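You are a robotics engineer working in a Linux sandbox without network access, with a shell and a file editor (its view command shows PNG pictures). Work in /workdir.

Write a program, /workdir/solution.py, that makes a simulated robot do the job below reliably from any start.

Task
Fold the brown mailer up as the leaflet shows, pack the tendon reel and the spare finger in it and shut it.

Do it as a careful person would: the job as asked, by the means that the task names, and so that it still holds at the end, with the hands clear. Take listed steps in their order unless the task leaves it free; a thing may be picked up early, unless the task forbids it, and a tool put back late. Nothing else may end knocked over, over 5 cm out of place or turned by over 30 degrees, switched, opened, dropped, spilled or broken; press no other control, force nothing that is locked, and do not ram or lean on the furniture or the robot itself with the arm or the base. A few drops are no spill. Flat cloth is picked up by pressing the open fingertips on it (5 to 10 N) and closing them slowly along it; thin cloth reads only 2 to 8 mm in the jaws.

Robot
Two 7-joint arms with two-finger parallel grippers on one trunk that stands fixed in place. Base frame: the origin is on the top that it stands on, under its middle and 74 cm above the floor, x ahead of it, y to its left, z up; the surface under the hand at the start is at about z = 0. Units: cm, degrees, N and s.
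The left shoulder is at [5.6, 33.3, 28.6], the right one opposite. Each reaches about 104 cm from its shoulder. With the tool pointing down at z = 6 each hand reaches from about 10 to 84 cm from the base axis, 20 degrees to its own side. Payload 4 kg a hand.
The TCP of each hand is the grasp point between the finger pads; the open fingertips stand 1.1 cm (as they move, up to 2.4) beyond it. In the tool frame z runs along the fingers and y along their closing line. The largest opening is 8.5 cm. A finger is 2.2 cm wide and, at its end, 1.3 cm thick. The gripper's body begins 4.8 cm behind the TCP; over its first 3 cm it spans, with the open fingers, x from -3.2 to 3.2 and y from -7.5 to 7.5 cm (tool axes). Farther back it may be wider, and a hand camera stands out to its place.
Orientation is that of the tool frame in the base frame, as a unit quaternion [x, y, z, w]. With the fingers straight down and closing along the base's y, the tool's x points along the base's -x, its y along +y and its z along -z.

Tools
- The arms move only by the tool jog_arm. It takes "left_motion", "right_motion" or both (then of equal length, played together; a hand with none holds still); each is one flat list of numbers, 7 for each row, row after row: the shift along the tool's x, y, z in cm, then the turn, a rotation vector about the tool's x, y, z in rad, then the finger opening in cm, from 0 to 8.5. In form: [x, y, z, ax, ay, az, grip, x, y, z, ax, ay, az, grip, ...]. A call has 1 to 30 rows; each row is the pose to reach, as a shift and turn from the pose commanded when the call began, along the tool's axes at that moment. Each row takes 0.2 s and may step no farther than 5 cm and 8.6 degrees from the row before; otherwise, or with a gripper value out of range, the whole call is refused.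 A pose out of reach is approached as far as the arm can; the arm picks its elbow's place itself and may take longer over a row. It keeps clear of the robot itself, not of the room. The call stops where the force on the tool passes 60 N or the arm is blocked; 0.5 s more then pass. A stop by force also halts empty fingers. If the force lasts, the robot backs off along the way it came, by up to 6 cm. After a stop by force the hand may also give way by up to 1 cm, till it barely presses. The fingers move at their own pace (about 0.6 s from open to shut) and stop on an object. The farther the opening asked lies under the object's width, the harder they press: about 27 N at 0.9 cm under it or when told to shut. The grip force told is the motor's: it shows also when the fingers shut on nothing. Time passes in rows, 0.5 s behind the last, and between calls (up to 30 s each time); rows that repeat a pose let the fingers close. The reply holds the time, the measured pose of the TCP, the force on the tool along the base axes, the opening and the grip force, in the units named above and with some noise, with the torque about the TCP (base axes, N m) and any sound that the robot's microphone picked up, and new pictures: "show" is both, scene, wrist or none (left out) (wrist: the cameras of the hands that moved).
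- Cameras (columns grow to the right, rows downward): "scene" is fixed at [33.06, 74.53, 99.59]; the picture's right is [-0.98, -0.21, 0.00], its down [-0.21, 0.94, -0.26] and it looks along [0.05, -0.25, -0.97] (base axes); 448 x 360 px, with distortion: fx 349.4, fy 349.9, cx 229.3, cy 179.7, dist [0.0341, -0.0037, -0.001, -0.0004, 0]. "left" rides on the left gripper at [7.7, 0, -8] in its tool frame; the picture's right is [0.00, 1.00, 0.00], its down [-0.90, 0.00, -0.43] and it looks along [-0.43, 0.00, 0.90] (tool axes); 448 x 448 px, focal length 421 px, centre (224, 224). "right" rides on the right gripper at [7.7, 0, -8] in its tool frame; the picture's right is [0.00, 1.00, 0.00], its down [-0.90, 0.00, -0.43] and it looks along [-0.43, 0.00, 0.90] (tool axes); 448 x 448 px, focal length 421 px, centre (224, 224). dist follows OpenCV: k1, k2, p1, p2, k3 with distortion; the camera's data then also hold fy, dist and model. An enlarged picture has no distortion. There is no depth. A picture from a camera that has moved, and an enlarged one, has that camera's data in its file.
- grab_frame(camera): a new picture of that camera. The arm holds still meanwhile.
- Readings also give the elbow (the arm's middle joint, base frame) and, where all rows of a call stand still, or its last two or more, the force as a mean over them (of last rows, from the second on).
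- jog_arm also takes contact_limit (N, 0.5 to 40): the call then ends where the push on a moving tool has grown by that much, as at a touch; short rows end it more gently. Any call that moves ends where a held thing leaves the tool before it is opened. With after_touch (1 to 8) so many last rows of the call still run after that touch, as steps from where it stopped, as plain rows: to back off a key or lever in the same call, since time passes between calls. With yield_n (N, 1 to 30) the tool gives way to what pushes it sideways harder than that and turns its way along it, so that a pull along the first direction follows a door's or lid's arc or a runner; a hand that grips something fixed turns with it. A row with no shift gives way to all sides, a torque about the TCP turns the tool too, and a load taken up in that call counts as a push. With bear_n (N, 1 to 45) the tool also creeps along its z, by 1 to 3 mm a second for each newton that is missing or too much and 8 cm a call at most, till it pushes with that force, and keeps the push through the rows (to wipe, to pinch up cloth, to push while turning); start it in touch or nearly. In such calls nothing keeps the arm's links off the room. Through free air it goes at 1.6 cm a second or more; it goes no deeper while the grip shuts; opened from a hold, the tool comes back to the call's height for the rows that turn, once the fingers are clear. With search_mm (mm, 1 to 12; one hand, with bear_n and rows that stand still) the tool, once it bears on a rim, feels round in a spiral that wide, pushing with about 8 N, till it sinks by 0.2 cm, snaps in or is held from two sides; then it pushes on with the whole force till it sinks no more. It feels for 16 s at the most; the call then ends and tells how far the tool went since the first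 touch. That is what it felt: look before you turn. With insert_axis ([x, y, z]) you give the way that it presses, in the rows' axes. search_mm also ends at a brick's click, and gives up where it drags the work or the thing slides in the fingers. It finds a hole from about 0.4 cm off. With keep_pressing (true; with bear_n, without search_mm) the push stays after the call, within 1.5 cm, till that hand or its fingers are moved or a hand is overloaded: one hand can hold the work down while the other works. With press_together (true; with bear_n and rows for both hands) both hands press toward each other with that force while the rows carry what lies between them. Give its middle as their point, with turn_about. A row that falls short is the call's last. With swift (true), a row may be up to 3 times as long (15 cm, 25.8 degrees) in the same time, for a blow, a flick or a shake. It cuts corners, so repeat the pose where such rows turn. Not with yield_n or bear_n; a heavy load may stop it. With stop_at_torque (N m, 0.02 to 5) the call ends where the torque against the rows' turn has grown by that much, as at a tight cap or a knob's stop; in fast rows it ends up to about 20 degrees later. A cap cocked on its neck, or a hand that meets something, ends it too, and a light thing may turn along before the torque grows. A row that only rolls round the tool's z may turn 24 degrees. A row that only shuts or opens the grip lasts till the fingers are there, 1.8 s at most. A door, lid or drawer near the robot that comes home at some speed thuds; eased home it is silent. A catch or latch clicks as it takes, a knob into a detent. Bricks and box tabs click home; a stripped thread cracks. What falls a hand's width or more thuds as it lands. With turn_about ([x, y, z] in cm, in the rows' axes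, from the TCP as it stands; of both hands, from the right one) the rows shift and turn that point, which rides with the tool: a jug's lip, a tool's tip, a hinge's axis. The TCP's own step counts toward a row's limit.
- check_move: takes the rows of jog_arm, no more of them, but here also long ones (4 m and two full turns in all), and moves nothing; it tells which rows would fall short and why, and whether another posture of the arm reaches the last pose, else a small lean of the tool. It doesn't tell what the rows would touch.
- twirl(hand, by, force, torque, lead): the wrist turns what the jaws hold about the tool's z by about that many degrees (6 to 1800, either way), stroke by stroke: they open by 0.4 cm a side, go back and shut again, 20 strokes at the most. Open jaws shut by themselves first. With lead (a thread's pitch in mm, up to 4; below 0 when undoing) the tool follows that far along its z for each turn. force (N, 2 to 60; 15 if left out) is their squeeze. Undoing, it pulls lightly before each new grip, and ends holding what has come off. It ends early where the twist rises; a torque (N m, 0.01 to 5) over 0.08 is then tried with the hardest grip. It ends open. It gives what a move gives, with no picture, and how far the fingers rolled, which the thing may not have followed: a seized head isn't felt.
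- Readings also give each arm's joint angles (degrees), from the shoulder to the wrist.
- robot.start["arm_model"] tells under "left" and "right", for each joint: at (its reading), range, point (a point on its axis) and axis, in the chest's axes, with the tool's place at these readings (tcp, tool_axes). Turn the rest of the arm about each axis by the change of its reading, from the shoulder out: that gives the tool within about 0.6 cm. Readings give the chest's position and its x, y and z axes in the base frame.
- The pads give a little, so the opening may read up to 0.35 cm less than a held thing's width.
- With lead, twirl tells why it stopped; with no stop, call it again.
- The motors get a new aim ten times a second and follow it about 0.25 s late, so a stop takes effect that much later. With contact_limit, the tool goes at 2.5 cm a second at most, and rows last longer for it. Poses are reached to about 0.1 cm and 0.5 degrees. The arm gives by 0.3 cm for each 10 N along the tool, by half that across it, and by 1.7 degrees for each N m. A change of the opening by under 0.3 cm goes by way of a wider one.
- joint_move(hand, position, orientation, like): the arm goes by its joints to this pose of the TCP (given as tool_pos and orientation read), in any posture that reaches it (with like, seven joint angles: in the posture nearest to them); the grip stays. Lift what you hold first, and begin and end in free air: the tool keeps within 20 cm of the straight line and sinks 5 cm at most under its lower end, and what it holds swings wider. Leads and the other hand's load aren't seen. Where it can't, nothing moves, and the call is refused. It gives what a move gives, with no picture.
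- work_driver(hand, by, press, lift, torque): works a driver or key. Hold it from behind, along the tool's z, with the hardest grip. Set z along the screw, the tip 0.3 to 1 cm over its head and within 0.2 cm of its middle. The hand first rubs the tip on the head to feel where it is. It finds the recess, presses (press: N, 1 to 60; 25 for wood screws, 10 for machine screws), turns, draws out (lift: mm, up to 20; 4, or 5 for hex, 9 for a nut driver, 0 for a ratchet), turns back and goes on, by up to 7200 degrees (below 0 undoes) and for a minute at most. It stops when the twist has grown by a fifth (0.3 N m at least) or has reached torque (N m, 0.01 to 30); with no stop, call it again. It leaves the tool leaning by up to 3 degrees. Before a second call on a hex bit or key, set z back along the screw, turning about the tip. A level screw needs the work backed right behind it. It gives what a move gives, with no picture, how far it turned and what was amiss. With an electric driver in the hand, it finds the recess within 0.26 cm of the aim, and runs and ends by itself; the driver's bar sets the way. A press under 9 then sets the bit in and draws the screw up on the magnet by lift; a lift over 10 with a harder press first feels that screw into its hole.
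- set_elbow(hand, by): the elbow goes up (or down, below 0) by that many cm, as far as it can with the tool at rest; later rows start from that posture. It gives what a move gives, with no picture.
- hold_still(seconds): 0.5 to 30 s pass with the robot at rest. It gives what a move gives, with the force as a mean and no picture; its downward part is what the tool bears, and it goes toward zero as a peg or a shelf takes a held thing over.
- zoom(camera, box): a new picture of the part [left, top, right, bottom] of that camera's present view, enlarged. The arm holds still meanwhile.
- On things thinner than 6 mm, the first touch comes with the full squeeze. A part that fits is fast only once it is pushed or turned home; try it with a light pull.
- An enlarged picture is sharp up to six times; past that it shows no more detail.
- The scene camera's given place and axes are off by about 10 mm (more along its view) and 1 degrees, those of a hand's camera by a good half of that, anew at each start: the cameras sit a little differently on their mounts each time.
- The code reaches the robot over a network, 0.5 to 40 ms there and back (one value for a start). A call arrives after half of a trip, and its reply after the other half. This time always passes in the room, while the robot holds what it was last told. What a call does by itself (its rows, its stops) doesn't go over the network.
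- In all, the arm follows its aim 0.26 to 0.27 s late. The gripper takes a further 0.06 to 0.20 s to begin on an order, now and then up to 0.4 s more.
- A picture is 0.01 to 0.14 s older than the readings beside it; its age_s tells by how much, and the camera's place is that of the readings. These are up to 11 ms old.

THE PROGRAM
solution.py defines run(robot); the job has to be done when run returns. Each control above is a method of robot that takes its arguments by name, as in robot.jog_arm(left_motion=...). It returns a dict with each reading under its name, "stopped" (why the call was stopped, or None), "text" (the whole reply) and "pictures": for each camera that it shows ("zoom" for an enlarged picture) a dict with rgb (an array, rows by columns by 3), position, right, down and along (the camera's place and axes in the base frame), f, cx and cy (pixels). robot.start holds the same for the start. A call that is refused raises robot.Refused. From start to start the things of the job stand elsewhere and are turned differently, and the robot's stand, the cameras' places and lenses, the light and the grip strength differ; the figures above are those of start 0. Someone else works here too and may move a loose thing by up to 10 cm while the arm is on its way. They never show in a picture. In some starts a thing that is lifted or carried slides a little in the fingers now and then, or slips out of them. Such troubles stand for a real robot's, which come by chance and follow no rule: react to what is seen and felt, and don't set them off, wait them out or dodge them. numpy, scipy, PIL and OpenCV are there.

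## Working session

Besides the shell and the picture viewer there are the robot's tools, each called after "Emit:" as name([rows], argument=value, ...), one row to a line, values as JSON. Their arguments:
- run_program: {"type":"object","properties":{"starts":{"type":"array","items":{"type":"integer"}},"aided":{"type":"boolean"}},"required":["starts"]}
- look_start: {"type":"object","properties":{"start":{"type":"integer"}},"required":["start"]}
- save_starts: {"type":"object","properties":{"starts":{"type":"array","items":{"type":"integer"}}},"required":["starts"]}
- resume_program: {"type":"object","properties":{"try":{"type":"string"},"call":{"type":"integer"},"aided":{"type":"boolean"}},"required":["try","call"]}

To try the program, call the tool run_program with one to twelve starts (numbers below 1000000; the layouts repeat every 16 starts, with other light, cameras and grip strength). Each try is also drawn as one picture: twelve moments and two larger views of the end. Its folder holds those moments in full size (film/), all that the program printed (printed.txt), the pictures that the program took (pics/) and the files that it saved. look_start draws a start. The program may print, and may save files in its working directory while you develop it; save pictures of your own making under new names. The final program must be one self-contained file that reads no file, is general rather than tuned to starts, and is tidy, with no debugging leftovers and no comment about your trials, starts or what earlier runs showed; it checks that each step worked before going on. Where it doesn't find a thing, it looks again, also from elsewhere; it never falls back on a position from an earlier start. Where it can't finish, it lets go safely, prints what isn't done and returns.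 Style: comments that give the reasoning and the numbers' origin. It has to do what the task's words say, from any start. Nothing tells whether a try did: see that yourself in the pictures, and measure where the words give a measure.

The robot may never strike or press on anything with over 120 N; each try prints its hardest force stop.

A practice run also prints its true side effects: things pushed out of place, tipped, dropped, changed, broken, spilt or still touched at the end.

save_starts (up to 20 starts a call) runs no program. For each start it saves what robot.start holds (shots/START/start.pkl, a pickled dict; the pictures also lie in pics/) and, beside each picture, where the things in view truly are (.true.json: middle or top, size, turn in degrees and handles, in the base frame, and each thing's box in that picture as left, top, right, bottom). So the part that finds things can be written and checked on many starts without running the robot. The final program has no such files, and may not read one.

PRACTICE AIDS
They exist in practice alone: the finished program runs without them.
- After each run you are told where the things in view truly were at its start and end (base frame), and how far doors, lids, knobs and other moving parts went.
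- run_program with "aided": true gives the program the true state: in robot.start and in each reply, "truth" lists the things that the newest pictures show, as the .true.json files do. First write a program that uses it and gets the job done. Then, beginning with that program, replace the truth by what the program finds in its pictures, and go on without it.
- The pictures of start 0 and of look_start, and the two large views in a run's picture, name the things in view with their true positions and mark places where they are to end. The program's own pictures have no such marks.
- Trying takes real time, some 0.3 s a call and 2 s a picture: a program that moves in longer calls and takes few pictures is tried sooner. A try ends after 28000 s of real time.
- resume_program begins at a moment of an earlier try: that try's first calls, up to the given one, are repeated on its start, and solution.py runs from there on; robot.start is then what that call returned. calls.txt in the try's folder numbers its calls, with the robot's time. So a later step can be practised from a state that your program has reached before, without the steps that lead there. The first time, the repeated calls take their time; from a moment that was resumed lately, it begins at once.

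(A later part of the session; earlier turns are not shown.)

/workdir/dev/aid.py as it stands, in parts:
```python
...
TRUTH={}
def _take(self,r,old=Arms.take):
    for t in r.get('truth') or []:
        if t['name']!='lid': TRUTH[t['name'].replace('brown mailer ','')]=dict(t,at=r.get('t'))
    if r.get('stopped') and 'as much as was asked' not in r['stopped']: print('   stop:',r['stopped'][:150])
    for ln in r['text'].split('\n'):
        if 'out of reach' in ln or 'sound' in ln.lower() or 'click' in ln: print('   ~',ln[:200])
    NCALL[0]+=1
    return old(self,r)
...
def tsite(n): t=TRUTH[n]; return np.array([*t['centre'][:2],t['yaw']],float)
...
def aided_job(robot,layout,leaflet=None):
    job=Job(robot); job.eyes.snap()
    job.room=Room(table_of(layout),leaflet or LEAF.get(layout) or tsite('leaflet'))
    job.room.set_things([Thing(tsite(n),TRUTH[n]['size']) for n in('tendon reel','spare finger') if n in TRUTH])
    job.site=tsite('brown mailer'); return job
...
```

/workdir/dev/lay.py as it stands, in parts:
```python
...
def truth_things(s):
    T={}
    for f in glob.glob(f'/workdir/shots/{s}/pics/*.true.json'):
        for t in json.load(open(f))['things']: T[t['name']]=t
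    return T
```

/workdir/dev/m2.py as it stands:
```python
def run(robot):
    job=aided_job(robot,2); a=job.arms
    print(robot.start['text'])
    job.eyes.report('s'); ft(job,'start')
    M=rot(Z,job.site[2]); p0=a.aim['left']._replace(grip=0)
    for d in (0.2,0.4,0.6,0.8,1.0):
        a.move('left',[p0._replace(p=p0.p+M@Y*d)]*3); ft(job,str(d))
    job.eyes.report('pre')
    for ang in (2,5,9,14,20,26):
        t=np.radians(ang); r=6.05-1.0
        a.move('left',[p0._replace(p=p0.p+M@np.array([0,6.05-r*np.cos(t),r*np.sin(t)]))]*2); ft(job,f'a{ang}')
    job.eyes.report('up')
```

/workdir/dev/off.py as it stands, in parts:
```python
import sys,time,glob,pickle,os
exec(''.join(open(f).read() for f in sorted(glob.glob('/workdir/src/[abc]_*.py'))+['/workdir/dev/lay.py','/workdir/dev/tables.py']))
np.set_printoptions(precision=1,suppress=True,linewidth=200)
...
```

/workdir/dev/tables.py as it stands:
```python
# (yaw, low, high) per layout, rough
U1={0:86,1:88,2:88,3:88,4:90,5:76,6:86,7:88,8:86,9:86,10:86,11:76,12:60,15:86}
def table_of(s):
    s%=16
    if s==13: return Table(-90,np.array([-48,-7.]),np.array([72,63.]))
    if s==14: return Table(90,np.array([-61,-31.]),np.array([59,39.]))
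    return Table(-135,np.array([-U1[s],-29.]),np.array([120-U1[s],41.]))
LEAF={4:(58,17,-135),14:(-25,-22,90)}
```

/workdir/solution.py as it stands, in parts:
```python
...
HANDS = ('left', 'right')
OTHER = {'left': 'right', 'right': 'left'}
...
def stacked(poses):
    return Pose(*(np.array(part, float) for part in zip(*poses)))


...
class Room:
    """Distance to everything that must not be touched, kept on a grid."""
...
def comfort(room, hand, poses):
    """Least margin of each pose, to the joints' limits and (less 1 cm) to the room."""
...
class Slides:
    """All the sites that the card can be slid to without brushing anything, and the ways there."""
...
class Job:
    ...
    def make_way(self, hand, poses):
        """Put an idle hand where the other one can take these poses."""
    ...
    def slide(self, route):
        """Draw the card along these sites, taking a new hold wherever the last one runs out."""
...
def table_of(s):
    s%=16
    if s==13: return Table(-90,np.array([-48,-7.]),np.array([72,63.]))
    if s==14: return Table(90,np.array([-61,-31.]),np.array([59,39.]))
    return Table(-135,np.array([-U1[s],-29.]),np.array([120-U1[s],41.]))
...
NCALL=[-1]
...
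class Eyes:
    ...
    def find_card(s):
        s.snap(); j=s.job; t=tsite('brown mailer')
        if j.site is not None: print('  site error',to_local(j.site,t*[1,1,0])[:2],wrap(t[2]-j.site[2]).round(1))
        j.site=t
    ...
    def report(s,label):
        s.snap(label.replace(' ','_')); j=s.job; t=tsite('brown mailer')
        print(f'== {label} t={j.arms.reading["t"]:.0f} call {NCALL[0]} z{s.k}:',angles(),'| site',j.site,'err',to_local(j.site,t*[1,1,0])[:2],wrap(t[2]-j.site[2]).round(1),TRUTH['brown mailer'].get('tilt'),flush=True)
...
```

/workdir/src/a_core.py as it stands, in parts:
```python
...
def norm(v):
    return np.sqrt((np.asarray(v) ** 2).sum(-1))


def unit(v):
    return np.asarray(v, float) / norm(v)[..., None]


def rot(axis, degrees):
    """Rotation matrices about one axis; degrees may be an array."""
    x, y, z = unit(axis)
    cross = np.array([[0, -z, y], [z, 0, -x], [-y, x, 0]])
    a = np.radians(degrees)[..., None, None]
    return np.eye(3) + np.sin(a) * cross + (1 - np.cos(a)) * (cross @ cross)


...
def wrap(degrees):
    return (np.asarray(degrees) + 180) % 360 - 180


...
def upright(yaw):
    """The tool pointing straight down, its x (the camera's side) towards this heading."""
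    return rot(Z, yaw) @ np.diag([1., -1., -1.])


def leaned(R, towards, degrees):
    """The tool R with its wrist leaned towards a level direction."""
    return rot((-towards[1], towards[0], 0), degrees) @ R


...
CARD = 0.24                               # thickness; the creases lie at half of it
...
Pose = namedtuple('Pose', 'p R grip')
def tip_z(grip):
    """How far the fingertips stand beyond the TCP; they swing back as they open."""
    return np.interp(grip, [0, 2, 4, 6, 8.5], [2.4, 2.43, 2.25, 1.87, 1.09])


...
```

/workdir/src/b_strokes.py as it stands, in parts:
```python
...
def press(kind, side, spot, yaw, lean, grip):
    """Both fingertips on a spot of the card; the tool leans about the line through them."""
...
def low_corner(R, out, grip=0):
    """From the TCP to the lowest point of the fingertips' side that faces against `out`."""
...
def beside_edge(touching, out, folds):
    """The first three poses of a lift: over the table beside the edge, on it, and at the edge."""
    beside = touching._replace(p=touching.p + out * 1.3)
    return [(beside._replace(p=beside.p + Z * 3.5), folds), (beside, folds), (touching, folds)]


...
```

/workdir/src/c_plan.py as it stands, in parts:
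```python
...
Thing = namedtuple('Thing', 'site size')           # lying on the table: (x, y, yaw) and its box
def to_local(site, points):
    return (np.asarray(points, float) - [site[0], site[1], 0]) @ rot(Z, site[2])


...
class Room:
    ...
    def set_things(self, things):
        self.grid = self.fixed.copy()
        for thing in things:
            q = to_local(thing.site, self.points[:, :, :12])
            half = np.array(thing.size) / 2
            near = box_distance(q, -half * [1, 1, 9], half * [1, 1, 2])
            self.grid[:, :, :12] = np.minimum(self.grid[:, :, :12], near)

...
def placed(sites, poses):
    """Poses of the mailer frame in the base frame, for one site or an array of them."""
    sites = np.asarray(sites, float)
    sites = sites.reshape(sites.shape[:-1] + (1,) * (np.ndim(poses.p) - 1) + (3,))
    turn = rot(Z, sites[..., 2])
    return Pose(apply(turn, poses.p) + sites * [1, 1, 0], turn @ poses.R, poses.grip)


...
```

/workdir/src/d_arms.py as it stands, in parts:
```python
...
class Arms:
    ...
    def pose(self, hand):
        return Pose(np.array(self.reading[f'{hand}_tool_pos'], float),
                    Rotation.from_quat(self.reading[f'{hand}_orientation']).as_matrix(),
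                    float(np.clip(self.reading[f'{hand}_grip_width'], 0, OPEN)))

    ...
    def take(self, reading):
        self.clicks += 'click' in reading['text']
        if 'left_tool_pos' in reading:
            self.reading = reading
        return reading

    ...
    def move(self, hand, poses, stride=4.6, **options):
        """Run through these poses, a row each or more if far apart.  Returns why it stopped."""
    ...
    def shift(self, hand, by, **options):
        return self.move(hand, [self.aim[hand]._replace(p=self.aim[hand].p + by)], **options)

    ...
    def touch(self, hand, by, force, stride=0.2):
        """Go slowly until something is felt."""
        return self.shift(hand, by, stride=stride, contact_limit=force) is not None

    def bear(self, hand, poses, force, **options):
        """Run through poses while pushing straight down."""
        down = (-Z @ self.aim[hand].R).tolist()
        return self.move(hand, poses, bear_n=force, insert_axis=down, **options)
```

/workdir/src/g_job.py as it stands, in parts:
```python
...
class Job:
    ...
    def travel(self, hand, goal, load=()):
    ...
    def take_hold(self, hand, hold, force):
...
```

```bash
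cd /workdir && python - <<'E'
import json,glob
out={}
for s in range(16):
    d={}
    for f in glob.glob(f'shots/{s}/pics/*.true.json'):
        j=json.load(open(f)); j=j if isinstance(j,list) else j.get('things',j)
        for t in j:
            if t['name'] in('leaflet','tendon reel','spare finger','brown mailer'): d[t['name']]=(round(t['centre'][0],1),round(t['centre'][1],1),round(t['yaw']))
    out[s]=d; print(s,d)
open('dev/tables.py','a').write('\nLAY='+repr(out)+'\n')
E
python - <<'E'
import re
s=open('/workdir/dev/aid.py').read()
s=s.replace("leaflet or LEAF.get(layout) or tsite('leaflet'))","LEAF.get(layout) or LAY[layout]['leaflet'])")
s=s.replace("job.room.set_things([Thing(tsite(n),TRUTH[n]['size']) for n in('tendon reel','spare finger') if n in TRUTH])","job.room.set_things([Thing(tsite(n) if n in TRUTH else LAY[layout][n],z) for n,z in(('tendon reel',(5,5,1.7)),('spare finger',(11.5,1.8,1.9))) if n in TRUTH or n in LAY[layout]])")
open('/workdir/dev/aid.py','w').write(s)
E
./build dev/m2.py
```

```text
0 {'brown mailer': (23.5, 43.9, -108), 'tendon reel': (57.8, 48.8, 62), 'spare finger': (43.0, 64.9, -116), 'leaflet': (61.1, 22.2, -132)}
1 {'brown mailer': (24.4, 38.9, -125), 'tendon reel': (54.5, 49.3, 73), 'spare finger': (43.5, 65.4, -147), 'leaflet': (57.0, 15.4, -140)}
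2 {'brown mailer': (27.5, 43.4, -108), 'tendon reel': (49.2, 59.3, 172), 'spare finger': (38.3, 64.7, -44), 'leaflet': (57.6, 15.3, -138)}
3 {'brown mailer': (27.3, 42.4, -99), 'tendon reel': (54.5, 58.3, -154), 'spare finger': (38.5, 62.0, 118), 'leaflet': (56.8, 19.4, -128)}
4 {'brown mailer': (29.5, 40.4, 173), 'tendon reel': (62.4, 61.5, -93), 'spare finger': (40.8, 59.9, 36)}
5 {'brown mailer': (28.1, 37.4, 152), 'tendon reel': (47.4, 46.3, 112), 'spare finger': (35.7, 58.2, -154), 'leaflet': (45.4, 5.0, -139)}
6 {'brown mailer': (28.7, 44.7, -84), 'tendon reel': (58.1, 48.9, -175), 'spare finger': (49.9, 63.7, -88), 'leaflet': (53.2, 13.4, -126)}
7 {'brown mailer': (27.7, 42.6, -152), 'tendon reel': (55.9, 53.7, -5), 'spare finger': (44.3, 64.1, 22), 'leaflet': (58.0, 20.4, -123)}
8 {'brown mailer': (21.5, 45.5, -120), 'tendon reel': (47.4, 50.9, -120), 'spare finger': (42.9, 65.3, 176), 'leaflet': (51.0, 6.7, -138)}
9 {'brown mailer': (26.4, 39.6, -158), 'tendon reel': (55.7, 57.7, -153), 'spare finger': (52.3, 42.0, 34), 'leaflet': (59.7, 15.3, -138)}
10 {'brown mailer': (27.9, 39.6, -151), 'tendon reel': (53.4, 45.9, -89), 'spare finger': (43.7, 64.9, -131), 'leaflet': (58.6, 16.8, -135)}
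11 {'brown mailer': (24.4, 33.0, -64), 'tendon reel': (29.9, 56.1, 11), 'spare finger': (46.9, 53.6, -49), 'leaflet': (47.5, 7.9, -124)}
12 {'brown mailer': (17.5, 20.1, -76), 'tendon reel': (40.1, 41.9, -162), 'spare finger': (27.2, 47.2, -86), 'leaflet': (47.7, 7.7, -130)}
13 {'brown mailer': (12.5, 10.9, -80), 'tendon reel': (18.9, 32.5, -85), 'spare finger': (33.0, 35.0, -45), 'leaflet': (49.2, 5.1, -93)}
14 {'brown mailer': (19.0, -21.0, 99), 'tendon reel': (28.0, -43.8, 81), 'spare finger': (19.8, -55.6, -101)}
15 {'brown mailer': (28.1, 41.9, -109), 'tendon reel': (53.7, 51.0, 12), 'spare finger': (45.7, 66.3, 177), 'leaflet': (61.9, 21.8, -141)}
```

Emit:
resume_program(try="019_start2", call=10, aided=true)

```text
start 2: the program ran to its end; ended at 34 s after 15 calls; force stops 0; side effects: wh mailer is still touched; wh mailer back is still touched; picture: runs/021_start2/film.png
truly, at the start (base frame, cm): brown mailer middle [27.5, 43.4, 0.1], turned -108.0 degrees; tendon reel middle [49.2, 59.3, 0.9], turned 172.0 degrees; brown mailer inside top [27.9, 43.3, 0.3], turned -108.0 degrees; spare finger middle [38.3, 64.7, 1.0], turned -44.0 degrees; brown mailer back wall middle [35.3, 40.9, 0.1], turned to -0.0 degrees (shut 90.0, open 0.0); leaflet middle [57.6, 15.3, 13.3], turned -138.0 degrees; brown mailer left back ear middle [38.4, 51.0, 0.1], turned to 0.0 degrees (shut 90.0, open 0.0); brown mailer lid middle [42.9, 38.4, 0.1], turned to -0.0 degrees (shut 90.0, open 0.0); brown mailer left lid wing middle [46.0, 47.8, 0.1], turned to 0.0 degrees (shut 90.0, open 0.0); brown mailer left outer wall middle [31.2, 54.6, 0.1], turned to -0.0 degrees (shut 90.0, open 0.0); brown mailer left wall top middle [32.2, 57.7, 0.1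], turned to -0.0 degrees (shut 90.0, open 0.0); brown mailer tuck flap middle [50.2, 36.0, 0.1], turned to -0.0 degrees (shut 90.0, open 0.0); brown mailer right back ear middle [31.8, 30.8, 0.1], turned to 0.0 degrees (shut 90.0, open 0.0); brown mailer right lid wing middle [39.8, 28.9, 0.1], turned to 0.0 degrees (shut 90.0, open 0.0); brown mailer left inner wall middle [33.2, 60.8, 0.1], turned to -0.0 degrees (shut 90.0, open 0.0); brown mailer front wall middle [19.8, 45.9, 0.1], turned to 0.0 degrees (shut 90.0, open 0.0)
truly, at the end (base frame, cm): brown mailer middle [28.1, 43.6, 0.1], turned -111.0 degrees; tendon reel middle [49.2, 59.3, 0.9], turned 172.0 degrees; brown mailer inside top [28.5, 43.5, 0.3], turned -111.0 degrees; spare finger middle [38.3, 64.7, 1.0], turned -44.0 degrees; brown mailer back wall middle [35.7, 40.7, 0.1], turned to 0.0 degrees (shut 90.0, open 0.0); brown mailer front wall middle [20.5, 46.5, 0.2], turned to 0.7 degrees (shut 90.0, open 0.0); brown mailer right back ear middle [31.8, 30.8, 0.1], turned to 0.1 degrees (shut 90.0, open 0.0); brown mailer left front ear middle [24.4, 56.4, 0.2], turned to 0.2 degrees (shut 90.0, open 0.0); brown mailer right outer wall middle [23.9, 32.6, 0.1], turned to 0.0 degrees (shut 90.0, open 0.0); brown mailer right wall top middle [22.8, 29.5, 0.1], turned to -0.0 degrees (shut 90.0, open 0.0); brown mailer lid middle [43.2, 37.9, 0.1], turned to 0.0 degrees (shut 90.0, open 0.0); brown mailer right lid wing middle [39.7, 28.6, 0.1], turned to 0.0 degrees (shut 90.0, open 0.0); brown mailer left outer wall middle [32.2, 54.6, 0.1], turned to 0.3 degrees (shut 90.0, open 0.0); brown mailer right front ear middle [16.8, 36.5, 0.2], turned to 0.0 degrees (shut 90.0, open 0.0); brown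 mailer left back ear middle [39.3, 50.8, 0.1], turned to 0.0 degrees (shut 90.0, open 0.0); brown mailer right inner wall middle [21.6, 26.5, 0.1], turned to -0.0 degrees (shut 90.0, open 0.0)
truly, parts that move: brown mailer back wall turns from 90 (shut) to 0 (open) degrees: -0 at the start, -0 to -0 on the way, 0 at the end; brown mailer left back ear turns from 90 (shut) to 0 (open) degrees: 0 at the start, 0 to 0 on the way, 0 at the end; brown mailer lid turns from 90 (shut) to 0 (open) degrees: -0 at the start, -0 to -0 on the way, 0 at the end; brown mailer left lid wing turns from 90 (shut) to 0 (open) degrees: 0 at the start, 0 to 0 on the way, 0 at the end; brown mailer left outer wall turns from 90 (shut) to 0 (open) degrees: -0 at the start, -0 to 0.3 on the way, 0.3 at the end; brown mailer left wall top turns from 90 (shut) to 0 (open) degrees: -0 at the start, -0 to -0 on the way, -0 at the end; brown mailer tuck flap turns from 90 (shut) to 0 (open) degrees: -0 at the start, -0 to -0 on the way, -0 at the end; brown mailer right back ear turns from 90 (shut) to 0 (open) degrees: 0 at the start, 0 to 0.1 on the way, 0.1 at the end
, 62.65]
right_tool_pos: [30.88, 38.37, 2.22]
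right_orientation: [0.382, 0.863, 0.133, -0.304]
right_wrist_force: [-2.5, -8.5, 24.7]
right_still pressing with: 25
right_wrist_torque: [-0.43, 0.44, 0.1]
right_grip_width: 6.61
right_gripper_force: 9.3
right_joint angles: [53.9, 74.1, -7.7, 42.5, -35.7, 59.2, 94.3]
right_elbow: [30.0, -0.83, 40.26]
left joints allow a turn about the tool's z of: [360.0, -160.0]
chest position: [-0.02, -0.02, 28.58]
chest axes: [[1.0, 0.0, 0.0002], [0.0, 1.0, 0.0003], [-0.0002, -0.0003, 1.0]]
stopped in row 12 (left hand): the force on the tool changed by as much as was asked; the commanded pose now lies on the row's line, as far along as the tool got
== s t=21 call 2 z1:  | site [  27.6   43.5 -108. ] err [0. 0.] 0.0 0
start    l: tip[ -4.71 -12.25   0.29] F[-0.6 -1.1 -0.2] T[-2. -1.  3.] r: tip[3.35 3.79 0.91] F[ 8.9  0.2 24.7] T[-29. -54.  10.]
0.2      l: tip[ -4.72 -12.23   0.25] F[-0.5 -2.3  1.9] T[-4.  1.  2.] r: tip[3.34 3.8  0.91] F[ 7.6  0.4 25.3] T[-28. -53.  14.]
0.4      l: tip[ -4.81 -12.06   0.29] F[-3.  -7.   0.3] T[-15.   4.   6.] r: tip[3.31 3.83 0.91] F[ 6.5  0.  23.7] T[-26. -57.  -5.]
0.6      l: tip[ -4.87 -11.95   0.31] F[-3.2 -6.8  0.6] T[-18.   6.   5.] r: tip[3.28 3.88 0.92] F[ 6.4  0.9 25.6] T[-33. -55.  -6.]
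0.8      l: tip[ -4.93 -11.87   0.3 ] F[-2.4 -9.9  4.1] T[-22.   7.   1.] r: tip[3.27 3.91 0.92] F[ 5.8  1.7 23.7] T[-26. -60.  -6.]
1.0      l: tip[ -5.02 -11.65   0.28] F[-3.7 -8.1  3. ] T[-21.  11.   6.] r: tip[3.27 3.92 0.92] F[ 5.3  0.7 24.9] T[-31. -60.  -5.]
== pre t=28 call 8 z2:  | site [  27.6   43.5 -108. ] err [-0.22  0.35] -2.0 0
a2       l: tip[ -5.04 -11.55   0.4 ] F[-4.5 -8.  -0.4] T[-21.   8.   4.] r: tip[3.27 3.93 0.92] F[ 6.1  1.3 24.3] T[-31. -56.  -5.]
a5       l: tip[ -5.02 -11.55   0.59] F[-3.7 -6.3  0. ] T[-16.  10.   5.] r: tip[3.27 3.93 0.92] F[ 5.4  1.8 24.5] T[-31. -60.  -1.]
a9       l: tip[ -4.57 -11.3    0.87] F[-0.2  0.2 -0.1] T[-1.  2.  0.] r: tip[3.27 3.93 0.92] F[ 5.8  1.3 24.6] T[-30. -55.  -1.]
a14      l: tip[ -4.68 -11.15   1.28] F[-0.7  0.7  0.3] T[-1. -1.  3.] r: tip[3.27 3.93 0.91] F[ 4.9  1.6 24.5] T[-28. -57.   3.]
a20      l: tip[ -4.76 -11.07   1.82] F[-0.   0.4 -0.9] T[-1. -4. -4.] r: tip[3.27 3.93 0.91] F[ 6.3  1.  23.7] T[-31. -55.   1.]
a26      l: tip[ -4.73 -10.86   2.38] F[-0.3  0.5 -0.2] T[ 2.  3. -3.] r: tip[3.26 3.93 0.91] F[ 5.5  1.2 23. ] T[-30. -55.   1.]
== up t=34 call 15 z3: fw=1 | site [  27.6   43.5 -108. ] err [-0.25  0.44] -3.0 0
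```

```bash
cd /workdir && cat >> dev/aid.py <<'E'
def balance(job):
    a=job.arms; hand,hold=job.held
    for k in range(3):
        P=a.pose(hand); F=a.force(hand); T=np.array(a.reading[hand+'_wrist_torque'])*100
        tip=P.p+P.R[:,2]*tip_z(P.grip); T=T-np.cross(tip-P.p,F)
        axis=unit(np.cross(P.R[:,1],Z)); t=T@axis
        print('   bal',(F*[1,1,0]).round(1),round(t))
        if abs(t)<15 and norm(F[:2])<2.5: break
        turn=rot(axis,t*0.017); aim=a.aim[hand]
        a.bear(hand,[Pose(tip+turn@(aim.p-tip)+F*[1,1,0]/40,turn@aim.R,aim.grip)]*5,25,keep_pressing=True)
E
cat > dev/m3.py <<'E'
def lift_test(job,hand,R,x,force,out=-Y,edge=11.15,L=6.05,name='front wall',grip=0,zoff=0.02,top=10):
    a=job.arms; job.site=tsite('brown mailer'); M=rot(Z,job.site[2])
    corner=low_corner(R,out,grip); side=np.cross(Z,out)
    touching=Pose(out*edge+abs(side)*x+Z*0.0-corner,R,grip)
    path=[placed(job.site,p) for p,_ in beside_edge(touching,out,{})]
    job.travel(hand,path[0])
    a.move(hand,[path[1]._replace(p=path[1].p+Z*0.6)],stride=1.5)
    a.touch(hand,-0.9*Z,2); dz=a.aim[hand].p[2]-path[1].p[2]; fz=a.force(hand)[2]
    a.shift(hand,Z*zoff)
    a.touch(hand,-M@out*2.3,2.5,0.15); p0=a.aim[hand]; pre=0
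    for k in range(5):
        F=a.force(hand)@M@out
        if F>force-0.7: break
        pre+=min(0.5,max(0.1,(force-F)/16)); a.move(hand,[p0._replace(p=p0.p-M@out*pre)]*3)
    F0=a.force(hand)@M
    def arc(d):
        t=np.radians(d); r=L-pre
        return p0._replace(p=p0.p+M@(-out*(L-r*np.cos(t))+Z*r*np.sin(t)))
    a.move(hand,[arc(d*top/10) for d in(2,5,8,10,10)]); F1=a.force(hand)@M
    a.take(a.robot.grab_frame(camera='scene')); ang=TRUTH[name]['now']
    a.move(hand,[arc(top/2),arc(0)._replace(p=arc(0).p+Z*.3)]); a.shift(hand,M@out*1.5+Z*.5); a.shift(hand,Z*3)
    t=tsite('brown mailer')
    return f'dz {dz:.2f} fz {fz:.1f} pre {pre:.2f} F0 {F0.round(1)} F1 {F1.round(1)} ANG {ang} moved {to_local(job.site,t*[1,1,0])[:2]} {wrap(t[2]-job.site[2]):.0f}'
def run(robot):
    job=aided_job(robot,2); a=job.arms
    hold=press('base',None,(0,3.5,CARD),90,30,6.3)
    job.take_hold('right',hold,25); balance(job)
    for cam,sw,fw,force,x in ((-90,0,0,7,-3),(-90,0,0,4,-3),(-90,0,10,7,-3),(-90,14,0,7,-3),(-90,14,10,7,-3),(-90,-14,0,7,-3),(-90,-28,0,7,-3),(-45,0,0,7,-3),(0,0,0,7,-3),(0,-14,0,7,-3),(0,0,10,7,-3),(0,0,0,4,-3)):
        R=leaned(leaned(upright(cam),X,sw),Y,fw)
        try: print(cam,sw,fw,force,lift_test(job,'left',R,x,force),flush=True)
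        except Trouble as e: print(cam,sw,fw,e)
E
./build dev/m3.py
```

```text
(no output)
```

Emit:
run_program(starts=[2], aided=true)

```text
start 2: the program crashed; ended at 9 s after 3 calls; force stops 0; side effects: none; picture: runs/022_start2/film.png
truly, at the start (base frame, cm): brown mailer middle [27.5, 43.4, 0.1], turned -108.0 degrees; tendon reel middle [49.2, 59.3, 0.9], turned 172.0 degrees; brown mailer inside top [27.9, 43.3, 0.3], turned -108.0 degrees; spare finger middle [38.3, 64.7, 1.0], turned -44.0 degrees; brown mailer back wall middle [35.3, 40.9, 0.1], turned to -0.0 degrees (shut 90.0, open 0.0); leaflet middle [57.6, 15.3, 13.3], turned -138.0 degrees; brown mailer left back ear middle [38.4, 51.0, 0.1], turned to 0.0 degrees (shut 90.0, open 0.0); brown mailer lid middle [42.9, 38.4, 0.1], turned to -0.0 degrees (shut 90.0, open 0.0); brown mailer left lid wing middle [46.0, 47.8, 0.1], turned to 0.0 degrees (shut 90.0, open 0.0); brown mailer left outer wall middle [31.2, 54.6, 0.1], turned to -0.0 degrees (shut 90.0, open 0.0); brown mailer left wall top middle [32.2, 57.7, 0.1], turned to -0.0 degrees (shut 90.0, open 0.0); brown mailer tuck flap middle [50.2, 36.0, 0.1], turned to -0.0 degrees (shut 90.0, open 0.0); brown mailer right back ear middle [31.8, 30.8, 0.1], turned to 0.0 degrees (shut 90.0, open 0.0); brown mailer right lid wing middle [39.8, 28.9, 0.1], turned to 0.0 degrees (shut 90.0, open 0.0); brown mailer left inner wall middle [33.2, 60.8, 0.1], turned to -0.0 degrees (shut 90.0, open 0.0); brown mailer front wall middle [19.8, 45.9, 0.1], turned to 0.0 degrees (shut 90.0, open 0.0)
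truly, at the end (base frame, cm): brown mailer middle [27.5, 43.4, 0.1], turned -108.0 degrees; tendon reel middle [49.2, 59.3, 0.9], turned 172.0 degrees; brown mailer inside top [27.9, 43.3, 0.3], turned -108.0 degrees; spare finger middle [38.3, 64.7, 1.0], turned -44.0 degrees; brown mailer right lid wing middle [39.8, 28.9, 0.1], turned to 0.0 degrees (shut 90.0, open 0.0); brown mailer right back ear middle [31.8, 30.8, 0.1], turned to 0.0 degrees (shut 90.0, open 0.0); brown mailer lid middle [42.9, 38.4, 0.1], turned to -0.0 degrees (shut 90.0, open 0.0); brown mailer back wall middle [35.3, 40.9, 0.1], turned to -0.0 degrees (shut 90.0, open 0.0); brown mailer right outer wall middle [23.9, 32.2, 0.1], turned to -0.0 degrees (shut 90.0, open 0.0); brown mailer right wall top middle [22.8, 29.1, 0.1], turned to -0.0 degrees (shut 90.0, open 0.0); brown mailer tuck flap middle [50.2, 36.0, 0.1], turned to -0.0 degrees (shut 90.0, open 0.0); brown mailer right inner wall middle [21.8, 26.0, 0.1], turned to -0.0 degrees (shut 90.0, open 0.0); brown mailer left lid wing middle [46.0, 47.8, 0.1], turned to 0.0 degrees (shut 90.0, open 0.0); leaflet middle [57.6, 15.3, 13.3], turned -138.0 degrees; brown mailer right front ear middle [16.6, 35.8, 0.1], turned to -0.0 degrees (shut 90.0, open 0.0); brown mailer left back ear middle [38.4, 51.0, 0.1], turned to 0.0 degrees (shut 90.0, open 0.0)
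truly, parts that move: brown mailer back wall turns from 90 (shut) to 0 (open) degrees: -0 at the start, -0 to -0 on the way, -0 at the end; brown mailer left back ear turns from 90 (shut) to 0 (open) degrees: 0 at the start, 0 to 0 on the way, 0 at the end; brown mailer lid turns from 90 (shut) to 0 (open) degrees: -0 at the start, -0 to -0 on the way, -0 at the end; brown mailer left lid wing turns from 90 (shut) to 0 (open) degrees: 0 at the start, 0 to 0 on the way, 0 at the end; brown mailer left outer wall turns from 90 (shut) to 0 (open) degrees: -0 at the start, -0 to -0 on the way, -0 at the end; brown mailer left wall top turns from 90 (shut) to 0 (open) degrees: -0 at the start, -0 to -0 on the way, -0 at the end; brown mailer tuck flap turns from 90 (shut) to 0 (open) degrees: -0 at the start, -0 to -0 on the way, -0 at the end; brown mailer right back ear turns from 90 (shut) to 0 (open) degrees: 0 at the start, 0 to 0 on the way, 0 at the end
   ~ right hand out of reach, approached as far as the arm can: row 2 (row 2: joint 4 at its end (1 is at the shoulder); short by 1.2 cm and 5.0 degrees)
Traceback (most recent call last):
  File "solution.py", line 1296, in run
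    job.take_hold('right',hold,25); balance(job)
    ~~~~~~~~~~~~~^^^^^^^^^^^^^^^^^
  File "solution.py", line 1067, in take_hold
    self.travel(hand, placed(self.site, hold.hover))
    ~~~~~~~~~~~^^^^^^^^^^^^^^^^^^^^^^^^^^^^^^^^^^^^^
  File "solution.py", line 1054, in travel
    if self.fly(hand, goal, load):
       ~~~~~~~~^^^^^^^^^^^^^^^^^^
  File "solution.py", line 1041, in fly
    raise Trouble(f'the {hand} hand did not get where it was sent ({stopped or "out of reach"})')
<run_path>.Trouble: the right hand did not get where it was sent (out of reach)
```

```bash
cd /workdir && cat > /tmp/t.py <<'E'
exec(open('solution.py').read())
for lay in (2,12,13,11):
    room=Room(table_of(lay),LAY[lay]['leaflet']); site=np.array(LAY[lay]['brown mailer'],float)
    print('layout',lay)
    for hh in HANDS:
        o=[]
        for x,ang,turn,lean in itertools.product((0,),(0,30,150),(90,-90),(-38,-20,0,20,35)):
            h=press('base',None,(x,2.5,CARD),ang+turn,lean,6.3)
            c=comfort(room,hh,placed(site,stacked([h.pose,h.hover]))).min()
            if c>1 and -h.pose.R[1,2]>-.01: o.append((ang+turn,lean,round(c,1)))
        print(' hold',hh,o)
        o=[]
        for cam,sw in itertools.product((-90,-45,0,180,-135),(0,)):
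            R=leaned(upright(cam),X,sw); P=Pose(np.array([-3,-12.3,2.4]),R,0)
            o.append((cam,round(comfort(room,hh,placed(site,stacked([P]))).min(),1)))
        print(' work',hh,o)
E
python /tmp/t.py 2>&1 | sed 's/np.float64//g'
```

```text
layout 2
 hold left [(90, 20, (7.1)), (90, 35, (9.8)), (120, 20, (8.2)), (120, 35, (9.8)), (60, 20, (4.8)), (60, 35, (9.8))]
 work left [(-90, (-14.0)), (-45, (-14.0)), (0, (-14.0)), (180, (-14.0)), (-135, (-14.0))]
 hold right []
 work right [(-90, (-12.4)), (-45, (-12.4)), (0, (-12.4)), (180, (-12.4)), (-135, (-12.4))]
layout 12
 hold left [(90, 20, (1.2)), (90, 35, (7.6)), (120, 35, (2.0)), (60, 20, (3.7)), (60, 35, (5.5))]
 work left [(-90, (-14.0)), (-45, (-14.0)), (0, (-14.0)), (180, (-14.0)), (-135, (-14.0))]
 hold right [(90, 0, (5.8)), (90, 20, (7.7)), (90, 35, (3.9)), (-90, -38, (2.9)), (-90, -20, (5.9)), (-90, 0, (4.6)), (120, 0, (4.4)), (120, 20, (4.8)), (-60, 0, (2.9)), (240, -38, (6.7)), (240, -20, (6.6)), (240, 0, (2.9)), (60, 0, (7.0)), (60, 20, (8.4)), (60, 35, (5.5))]
 work right [(-90, (-0.6)), (-45, (1.5)), (0, (-1.8)), (180, (-2.9)), (-135, (-0.2))]
layout 13
 hold left [(90, 20, (2.7)), (90, 35, (6.8)), (60, 20, (3.2)), (60, 35, (4.3))]
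 work left [(-90, (-4.3)), (-45, (-4.3)), (0, (-4.3)), (180, (-4.3)), (-135, (-4.3))]
 hold right [(90, 0, (4.0)), (90, 20, (5.9)), (90, 35, (6.8)), (-90, -38, (2.7)), (-90, -20, (4.9)), (-90, 0, (2.7)), (120, 0, (3.8)), (120, 20, (8.2)), (120, 35, (8.2)), (240, -38, (3.2)), (240, -20, (3.2)), (240, 0, (1.5)), (60, 0, (1.5)), (60, 20, (3.2)), (60, 35, (4.3))]
 work right [(-90, (-2.1)), (-45, (-1.8)), (0, (-4.5)), (180, (1.3)), (-135, (-1.0))]
layout 11
 hold left [(90, 20, (5.6)), (90, 35, (9.8)), (120, 20, (3.5)), (120, 35, (9.2)), (60, 20, (5.9)), (60, 35, (8.1))]
 work left [(-90, (-17.4)), (-45, (-17.4)), (0, (-17.4)), (180, (-17.4)), (-135, (-17.4))]
 hold right []
 work right [(-90, (-5.8)), (-45, (-1.6)), (0, (-4.8)), (180, (-6.9)), (-135, (-6.7))]
```

```bash
cd /workdir && python - <<'E'
s=open('dev/m3.py').read()
i=s.index('def run')
s=s[:i]+'''
V=((-90,0,0,7,-3),(-90,0,0,4,-3),(-90,0,10,7,-3),(-90,14,0,7,-3),(-90,14,10,7,-3),(-90,-14,0,7,-3),(-90,28,0,7,-3),(-45,0,0,7,-3),(0,0,0,7,-3),(0,14,0,7,-3),(0,0,10,7,-3),(0,0,0,4,-3))
def choose(room,site):
    sl=Slides(room,site,{}); cells=sl.coarse[np.isfinite(sl.cost[sl.coarse])]; S=sl.sites[cells]
    P=stacked([Pose(np.array([x,-12.3,2.4]),leaned(leaned(upright(cam),X,sw),Y,fw),0) for cam,sw,fw,force,x in V])
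    H=[press('base',None,(0,3.5,CARD),y,l,6.3) for y,l in((90,30),(-90,-30))]; best=[]
    for w in HANDS:
        c=np.minimum(comfort(room,w,placed(S,P)).min(1),3)
        for h in H:
            m=np.minimum(c,comfort(room,OTHER[w],placed(S,stacked([h.pose,h.hover]))).min(1))-0.01*sl.cost[cells]
            best.append((m.max(),w,h,cells[m.argmax()]))
    m,w,h,c=max(best,key=lambda b:b[0]); print(m,w,sl.sites[c],sl.cost[c]); return w,h,sl.route(c)
def run(robot):
    job=aided_job(robot,2); a=job.arms
    w,hold,route=choose(job.room,job.site)
    job.slide(route); job.eyes.report('slid'); job.eyes.find_card()
    job.make_way(w,placed(job.site,stacked([hold.pose,hold.hover])))
    job.take_hold(OTHER[w],hold,25); balance(job); print('call',NCALL[0])
    for cam,sw,fw,force,x in V:
        R=leaned(leaned(upright(cam),X,sw),Y,fw)
        try: print(cam,sw,fw,force,lift_test(job,w,R,x,force),flush=True)
        except Trouble as e: print(cam,sw,fw,e)
'''
open('dev/m3.py','w').write(s)
E
./build dev/m3.py; cat > /tmp/t.py <<'E'
exec(open('solution.py').read())
for lay in (2,):
    room=Room(table_of(lay),LAY[lay]['leaflet']); site=np.array(LAY[lay]['brown mailer'],float)
    room.set_things([Thing(LAY[lay][n],z) for n,z in(('tendon reel',(5,5,1.7)),('spare finger',(11.5,1.8,1.9)))])
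    choose(room,site)
E
python /tmp/t.py
```

```text
-4.782305088455027 right [ 30.5  37.4 -68. ] 11.438793109825916
```

```bash
cd /workdir && python - <<'E'
s=open('dev/m3.py').read()
s=s.replace("""    P=stacked([Pose(np.array([x,-12.3,2.4]),leaned(leaned(upright(cam),X,sw),Y,fw),0) for cam,sw,fw,force,x in V])
""","""    P=stacked([Pose(np.array([x,-12.3,2.4]),leaned(leaned(upright(cam+f),X,sw),Y,fw),0) for cam,sw,fw,force,x in V for f in(0,180 if cam>-90 else 0)])
""").replace("c=np.minimum(comfort(room,w,placed(S,P)).min(1),3)","c=np.minimum(comfort(room,w,placed(S,P)).reshape(len(S),-1,2).max(2).min(1),3)")
s=s.replace("""        R=leaned(leaned(upright(cam),X,sw),Y,fw)
        try""","""        Rs=[leaned(leaned(upright(cam+f),X,sw),Y,fw) for f in(0,180 if cam>-90 else 0)]
        R=Rs[comfort(job.room,w,placed(job.site,stacked([Pose(np.array([x,-12.3,2.4]),R,0) for R in Rs]))).argmax()]
        try""")
open('dev/m3.py','w').write(s)
E
./build dev/m3.py; sed -i 's/for lay in (2,)/for lay in (2,3,5,12,13,14)/' /tmp/t.py; python /tmp/t.py
```

```text
-4.782305088455027 right [ 30.5  37.4 -68. ] 11.438793109825916
-5.946692627928482 right [ 27.3  36.4 -59. ] 10.485281374238571
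-2.0242356524964458 left [ 34.1  37.4 502. ] 6.82842712474619
-2.7472400360179696 right [ 20.5  20.1 -66. ] 3.82842712474619
-1.3640976482537899 left [ 18.5  -1.1 -30. ] 18.684833585297206Traceback (most recent call last):
  File "/tmp/t.py", line 3, in <module>
    room=Room(table_of(lay),LAY[lay]['leaflet']); site=np.array(LAY[lay]['brown mailer'],float)
                            ~~~~~~~~^^^^^^^^^^^
KeyError: 'leaflet'
```

```bash
cd /workdir && cat dev/e2.py dev/gm.py; ls runs; for r in runs/00[2-6]*; do echo $r; head -c 1500 $r/printed.txt; done
```

```text
def run(robot):
    b=Bot(robot); t0=time.time()
    P=np.array([35,75,45.])
    b.mv('left',P,frame(DOWN,x=[0,1,0]))
    b.zoomat('a0',P+[0,0,10],22); b.zoomat('a1',P+[0,0,2],8)
    b.go(left=[(None,None,0)]*3); b.zoomat('a2',P+[0,0,2],8); print(b.pose('left'))
    b.mv('left',P,frame(DOWN,x=[1,0,0])); b.zoomat('a3',P+[0,0,10],22); b.zoomat('a4',P+[0,0,2],8);print(b.pose('left'))
    print({k:v for k,v in b.sc.items() if k!='rgb'})
    b.mv('left',[40,66,30])
    b.mv('right',[25,-2,25],frame(DOWN,x=[0,1,0]),0)
    def touch(R,g,h='right'):
        b.mv(h,[24,2,7],R,g); b.mv(h,[24,2,3.6 if g==0 else 5]); t=time.time()
        r=b.mv(h,[24,2,-1],contact_limit=2,step=0.3); p,Rm=b.pose(h); f=b.force(h)
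        print('g',g,'tool-frame up',Rm[2],'z',round(p[2],3),'f',f,b.last[h+'_joint angles'],round(time.time()-t,1)); b.mv(h,[24,2,7])
    R0=frame(DOWN,x=[0,1,0])
    for a in(0,5,10,20,30,45,-10): touch(R0@rot([1,0,0],a),0)
    for a in(10,20,-10,-20,-35): touch(R0@rot([0,1,0],a),0)
    for g in(2,4,6,8.5): touch(R0,g)
    print(b.last['text'],time.time()-t0)
import pickle,numpy as np,cv2
from PIL import Image
D=pickle.load(open('runs/018_start7/D.pkl','rb'))
def tip(g): return np.interp(g,[0,2,4,6,8.5],[2.4,2.43,2.25,1.87,1.09])
def boxes(g):
    t=tip(g); h=g/2
    B=[(-1.1,1.1,h,h+.72,t-3.75,t),(-1.15,1.15,h+.6,h+1.5,t-2.5,t-.6),(-1.35,1.35,h+.6,h+2.3,t-4,t-2.5),(-1.95,1.95,h+.6,h+3.25,t-6,t-4),
       (-1.95,1.95,1,min(7.5,h+4.7),-6.3,t-5.8),(-1.95,1.95,0,6.4+.12*g,-9.5,-5.2),(-3.75,3.75,0,4.3,-14,-6.3),(6.2,9.4,0,1.7,-10.2,-6.5),(3,8.5,0,4.6,-21,-14),(-6,-3,0,2,-15,-10)]
    return B
out=[]
for n,(p,(P,R),g,q,e) in D.items():
    im=cv2.resize(p['rgb'],None,fx=1.5,fy=1.5,interpolation=cv2.INTER_CUBIC); im=(255*(im/255.)**.6).astype('u1')
    def pr(X):
        d=P+X@R.T-p['position']; z=d@p['along']; return np.stack([p['f']*(d@p['right'])/z+p['cx'],p['f']*(d@p['down'])/z+p['cy']],-1)*1.5
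    off=np.array([0,0.])
    for b in boxes(g if g>.5 else 0):
        for s in(1,-1):
            C=np.array([[x,s*y,z] for x in b[:2] for y in b[2:4] for z in b[4:]])
            cv2.polylines(im,[cv2.convexHull((pr(C)+off).astype('i4'))],True,(0,255,0),1)
    Image.fromarray(im).save(f'v/{n}.png')
002_start0
003_start2
004_start7
005_start4
006_start4
007_start13
008_start13
009_start4
010_start4
011_start4
012_start4
013_start4
014_start4
015_start4
016_start4
017_start15
018_start7
019_start2
020_start2
021_start2
022_start2
runs/002_start0
leaf {'position': array([33.06, 74.53, 99.59]), 'right': array([-0.977 , -0.2132,  0.    ]), 'down': array([-0.2061,  0.9445, -0.2557]), 'along': array([ 0.0545, -0.2498, -0.9668]), 'f': 817.5, 'cx': 384.6, 'cy': 415.5, 'age_s': 0.105, 'rgb': (358, 448, 3)}
l1 {'position': array([33.06, 74.53, 99.59]), 'right': array([-0.977 , -0.2132,  0.    ]), 'down': array([-0.2061,  0.9445, -0.2557]), 'along': array([ 0.0545, -0.2498, -0.9668]), 'f': 1685.8, 'cx': 782.4, 'cy': 714.8, 'age_s': 0.125, 'rgb': (358, 448, 3)}
l2 {'position': array([33.06, 74.53, 99.59]), 'right': array([-0.977 , -0.2132,  0.    ]), 'down': array([-0.2061,  0.9445, -0.2557]), 'along': array([ 0.0545, -0.2498, -0.9668]), 'f': 1691.4, 'cx': 521.0, 'cy': 789.2, 'age_s': 0.125, 'rgb': (358, 448, 3)}
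l3 {'position': array([33.06, 74.53, 99.59]), 'right': array([-0.977 , -0.2132,  0.    ]), 'down': array([-0.2061,  0.9445, -0.2557]), 'along': array([ 0.0545, -0.2498, -0.9668]), 'f': 1702.5, 'cx': 329.6, 'cy': 865.3, 'age_s': 0.102, 'rgb': (358, 448, 3)}
l4 {'position': array([33.06, 74.53, 99.59]), 'right': array([-0.977 , -0.2132,  0.    ]), 'down': array([-0.2061,  0.9445, -0.2557]), 'along': array([ 0.0545, -0.2498, -0.9668]), 'f': 1678.5, 'cx': 662.5, 'cy': 499.8, 'age_s': 0.099, 'rgb': (358, 448, 3)}
l5 {'position': array([33.06, 74.53, 99.59]), 'right': array([-0.977 , -0.2132,  0.    ]), 'down': array([-0.2061,  0.9445, -0.2557]), 'along': array([ 0.0545, -0.2498, -0.9668]), 'f': 1684.0, 'cx': 424.8, 'cy': 62runs/003_start2
t: 6.9
left_tool_pos: [34.97, 42.08, 20.06]
left_orientation: [0.708, -0.706, -0.002, 0.001]
left_wrist_force: [-0.2, 0.6, -0.6]
left_wrist_torque: [-0.01, -0.01, 0.03]
left_grip_width: 8.5
left_gripper_force: 0.1
left_joint angles: [31.2, 73.8, 129.1, 121.5, -53.1, 111.6, -166.7]
left_elbow: [41.53, 13.32, 40.01]
right_tool_pos: [30.08, 5.0, 30.03]
right_orientation: [0.0, 1.0, 0.0, 0.001]
right_wrist_force: [0.0, -1.4, 0.7]
right_wrist_torque: [0.02, -0.01, -0.05]
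right_grip_width: 8.52
right_gripper_force: 0.0
right_joint angles: [55.8, 20.0, -2.4, 83.2, 0.9, 76.8, 121.7]
right_elbow: [14.51, -21.32, 67.9]
left joints allow a turn about the tool's z of: [0.0, -10.0]
right joints allow a turn about the tool's z of: [50.0, -60.0]
chest position: [-0.01, -0.01, 28.58]
chest axes: [[1.0, 0.0, 0.0], [0.0, 1.0, 0.0], [0.0, 0.0, 1.0]] 4.530595779418945
(array([-0.03,  0.08,  0.06]), array([0.08, 0.24, 0.16])) (array([0.08, 0.  , 0.03]), array([-0.11, -0.11, -0.  ]))
t: 7.9
left_tool_pos: [35.0, 42.07, 20.11]
left_orientation: [-0.707, 0.707, 0.001, -0.001]
left_wrist_force: [-0.8, 0.2, 0.6]
left_wrist_torque: [0.01, 0.01, 0.0]
left_grip_width: 8.5
left_gripper_force: 0.0
left_joint angles: [31.1, 73.6, 129.0, 121.4, -53.1, 111.6, -166.6]
left_elbow: [41.57, 13.35, 39.99]
right_tool_pos: [30.38, 5.89, 29.29]
right_orientation: [0.026, 0.998, 0.043, -0.041]
right_wrist_force: [-0.2, 0.5, 0.1]
right_wrist_torque: [0.03, 0.04, 0.0]
right_grip_width: 8.52
right_gripper_force: 0.0
righruns/004_start7
(array([35.  , 74.99, 44.93]), array([[ 0.,  1., -0.],
       [ 1., -0., -0.],
       [-0., -0., -1.]]))
(array([35.03, 74.98, 45.  ]), array([[ 1., -0.,  0.],
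       [-0., -1.,  0.],
       [-0., -0., -1.]]))
{'position': array([ 31.74, 125.96,  49.39]), 'right': array([-1.  ,  0.01,  0.  ]), 'down': array([ 0.  ,  0.41, -0.91]), 'along': array([-0.01, -0.91, -0.41]), 'f': 483.7, 'cx': 229.3, 'cy': 179.7, 'fy': 484.3, 'dist': array([ 0.03, -0.  , -0.  , -0.  ,  0.  ]), 'model': 'radial', 'age_s': 0.034}
  stop: stopped in row 6 (right hand): the force on the tool changed by as much as was asked; the commanded pose now lies on the row's line, as far along as the tool got
g 0 tool-frame up [-0.  0. -1.] z 2.38 f [0.3 0.1 2. ] [67.2, 37.9, 6.6, 117.0, -9.3, 25.5, 36.4] 1.5
  stop: stopped in row 6 (right hand): the force on the tool changed by as much as was asked; the commanded pose now lies on the row's line, as far along as the tool got
g 0 tool-frame up [ 0.   -0.09 -1.  ] z 2.44 f [0.5 0.3 1.4] [60.9, 38.9, 2.3, 114.3, -11.5, 29.8, 41.1] 1.4
  stop: stopped in row 6 (right hand): the force on the tool changed by as much as was asked; the commanded pose now lies on the row's line, as far along as the tool got
g 0 tool-frame up [ 0.   -0.17 -0.98] z 2.48 f [ 1.  -0.4  0.8] [55.2, 40.4, -1.2, 111.5, -13.3, 34.5, 45.3] 1.8
  stop: stopped in row 6 (right hand): the force on the tool changed by as much as was asked; the commanded pose now lies on the row's line, as far along asruns/005_start4
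t: 4.5
left_tool_pos: [35.1, 52.92, 3.37]
left_orientation: [0.748, 0.663, -0.002, 0.001]
left_wrist_force: [-0.2, 0.6, -1.2]
left_wrist_torque: [-0.01, 0.0, 0.03]
left_grip_width: 0.0
left_gripper_force: 20.0
left_joint angles: [-27.2, 34.1, 10.2, 124.1, -14.8, 23.2, -33.8]
left_elbow: [26.55, 44.14, 63.59]
right_tool_pos: [28.77, 34.46, 3.63]
right_orientation: [0.059, 0.973, 0.224, 0.013]
right_wrist_force: [0.1, -0.5, -0.9]
right_wrist_torque: [0.07, -0.01, 0.01]
right_grip_width: 0.0
right_gripper_force: 20.3
right_joint angles: [66.5, 55.6, -3.9, 76.4, -8.5, 23.3, 112.1]
right_elbow: [20.01, -1.38, 52.65]
left joints allow a turn about the tool's z of: [290.0, -190.0]
right joints allow a turn about the tool's z of: [330.0, -110.0]
chest position: [-0.02, 0.0, 28.58]
chest axes: [[1.0, 0.0, 0.0], [0.0, 1.0, 0.0], [0.0, 0.0, 1.0]]
t: 6.7
left_tool_pos: [35.12, 52.91, 3.41]
left_orientation: [0.748, 0.663, -0.002, 0.001]
left_wrist_force: [-0.1, -0.4, -1.1]
left_mean force: [-0.03, 0.04, -0.11]
left_wrist_torque: [0.03, 0.0, 0.0]
left_grip_width: 0.0
left_gripper_force: 20.6
left_joint angles: [-27.2, 34.0, 10.1, 124.1, -14.8, 23.2, -33.8]
left_elbow: [26.55, 44.14, 63.59]
right_tool_pos: [28.93, 35.4, 2.65]
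right_orientation: [0.058, 0.972, 0.226, 0.015]
right_wrist_force: [-0.7, -3.5, 10.4]
right_mean force: [-0.71, -2.41, 6.31]
right_still pressing with: 12
right_wrist_torque: [-0.05, 0.02, 0.02]
right_grip_width: 0.0
right_gripper_force: 20.3
right_joint angles: [66.7runs/006_start4
hold tip [5.04 0.03 8.69] F [ 0.24 -0.27  0.2 ] {} [0.  0.  0.1] 173.0 0
table tip [ -3.95 -13.11   2.65] F [0.06 0.31 0.4 ] {} [0.  0.  0.1] 173.0 0
up tip [ -3.92 -13.3    5.78] F [ 0.11 -0.09  0.3 ] {} [0.  0.  0.1] 173.0 0
edge tip [ -3.89 -11.8    5.8 ] F [-0.21  0.07  0.7 ] {} [0.  0.  0.1] 173.0 0
[ -3.96 -11.62   5.07]
arc0 tip [ -3.99 -11.71   5.83] F [-0.09 -0.16  0.04] {} [0.  0.  0.1] 173.0 0
arc5 tip [ -3.99 -11.71   6.36] F [ 0.17 -0.1  -0.08] {} [0.  0.  0.1] 173.0 0
arc10 tip [ -3.94 -11.66   6.9 ] F [-0.02 -0.09  0.11] {} [0.  0.  0.1] 173.0 0
arc20 tip [ -3.94 -11.34   7.89] F [ 0.28  0.37 -0.01] {} [0.  0.  0.1] 173.0 0
arc30 tip [ -3.95 -10.87   8.78] F [-0.19  0.48 -0.1 ] {} [0.  0.  0.1] 173.0 0
arc40 tip [ -3.95 -10.36   9.65] F [0.1  0.06 0.23] {} [0.  0.  0.1] 173.0 0
arc50 tip [-3.9  -9.6  10.32] F [-0.03  0.14  0.12] {} [0.  0.  0.1] 173.0 0
y-8.3 tip [-4.   -9.6   7.48] F [-0.2   0.06 -0.47] {} [0.  0.  0.1] 173.0 0
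y-7 tip [-4.05 -8.3   7.47] F [0.02 0.2  0.  ] {} [0.  0.  0.1] 173.0 0
y-8 tip [-4.04 -9.27  7.49] F [ 0.22  0.03 -0.12] {} [0.  0.  0.1] 173.0 0
y-9 tip [ -3.99 -10.25   7.52] F [-0.04 -0.07  0.02] {} [0.  0.  0.1] 173.0 0
y-10 tip [ -4.02 -11.26   7.53] F [0.15 0.03 0.15] {} [0.  0.  0.1] 173.0 0
y-11 tip [ -4.   -12.26   6.66] F [ 0.03  0.   -0.09] {} [0.  0.  0.1] 173.0 0
y-8 tip [-4.03 -9.24  6.58] F [-0.11  0.35  0.13] {} [0.  0.  0.1] 173.0 0
hold tip [4.99 0.03 8.52] F [0.38 0.15 0.1 ] {} [0.  0.  0.1] 173.0 0
y-7 tip [-4.   -8
```

```bash
cd /workdir && grep '^g ' runs/004_start7/printed.txt | cut -c1-80
```

```text
g 0 tool-frame up [-0.  0. -1.] z 2.38 f [0.3 0.1 2. ] [67.2, 37.9, 6.6, 117.0, 
g 0 tool-frame up [ 0.   -0.09 -1.  ] z 2.44 f [0.5 0.3 1.4] [60.9, 38.9, 2.3, 1
g 0 tool-frame up [ 0.   -0.17 -0.98] z 2.48 f [ 1.  -0.4  0.8] [55.2, 40.4, -1.
g 0 tool-frame up [-0.   -0.34 -0.94] z 2.49 f [0.3 0.  1. ] [46.7, 44.5, -5.8, 
g 0 tool-frame up [ 0.   -0.5  -0.87] z 2.46 f [ 0.  -0.2  0.6] [40.3, 49.9, -9.
g 0 tool-frame up [-0.   -0.71 -0.71] z 2.32 f [0.2 0.2 1.3] [34.0, 59.5, -12.3,
g 0 tool-frame up [-0.    0.17 -0.98] z 2.47 f [-0.7 -0.2  0.9] [78.8, 37.4, 12.
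g 0 tool-frame up [ 0.17 -0.   -0.98] z 2.55 f [-0.4 -0.1  0. ] [52.9, 36.1, -7.
g 0 tool-frame up [ 0.34  0.   -0.94] z 2.61 f [-0.3 -0.7  0.8] [38.1, 38.3, -20
g 0 tool-frame up [-0.17  0.   -0.98] z 2.54 f [-0.4 -0.3  0.7] [68.0, 41.6, 3.0
g 0 tool-frame up [-0.34  0.   -0.94] z 2.61 f [-0.9  0.2  1. ] [70.6, 47.0, 3.9
g 0 tool-frame up [-0.57 -0.   -0.82] z 2.6 f [-0.7 -0.6  1.3] [73.5, 56.6, 4.6,
g 2 tool-frame up [ 0.01  0.   -1.  ] z 2.43 f [-0.5 -0.2  0.2] [60.6, 38.0, -2.
g 4 tool-frame up [ 0.  0. -1.] z 2.25 f [ 0.5 -0.4 -0.4] [60.5, 38.3, -2.9, 116
g 6 tool-frame up [-0.  0. -1.] z 1.87 f [-0.2 -0.1  1.5] [60.4, 38.9, -3.2, 116
g 8.5 tool-frame up [ 0.  0. -1.] z 1.09 f [-0.1 -0.3  0.2] [59.9, 40.0, -3.6, 1
```

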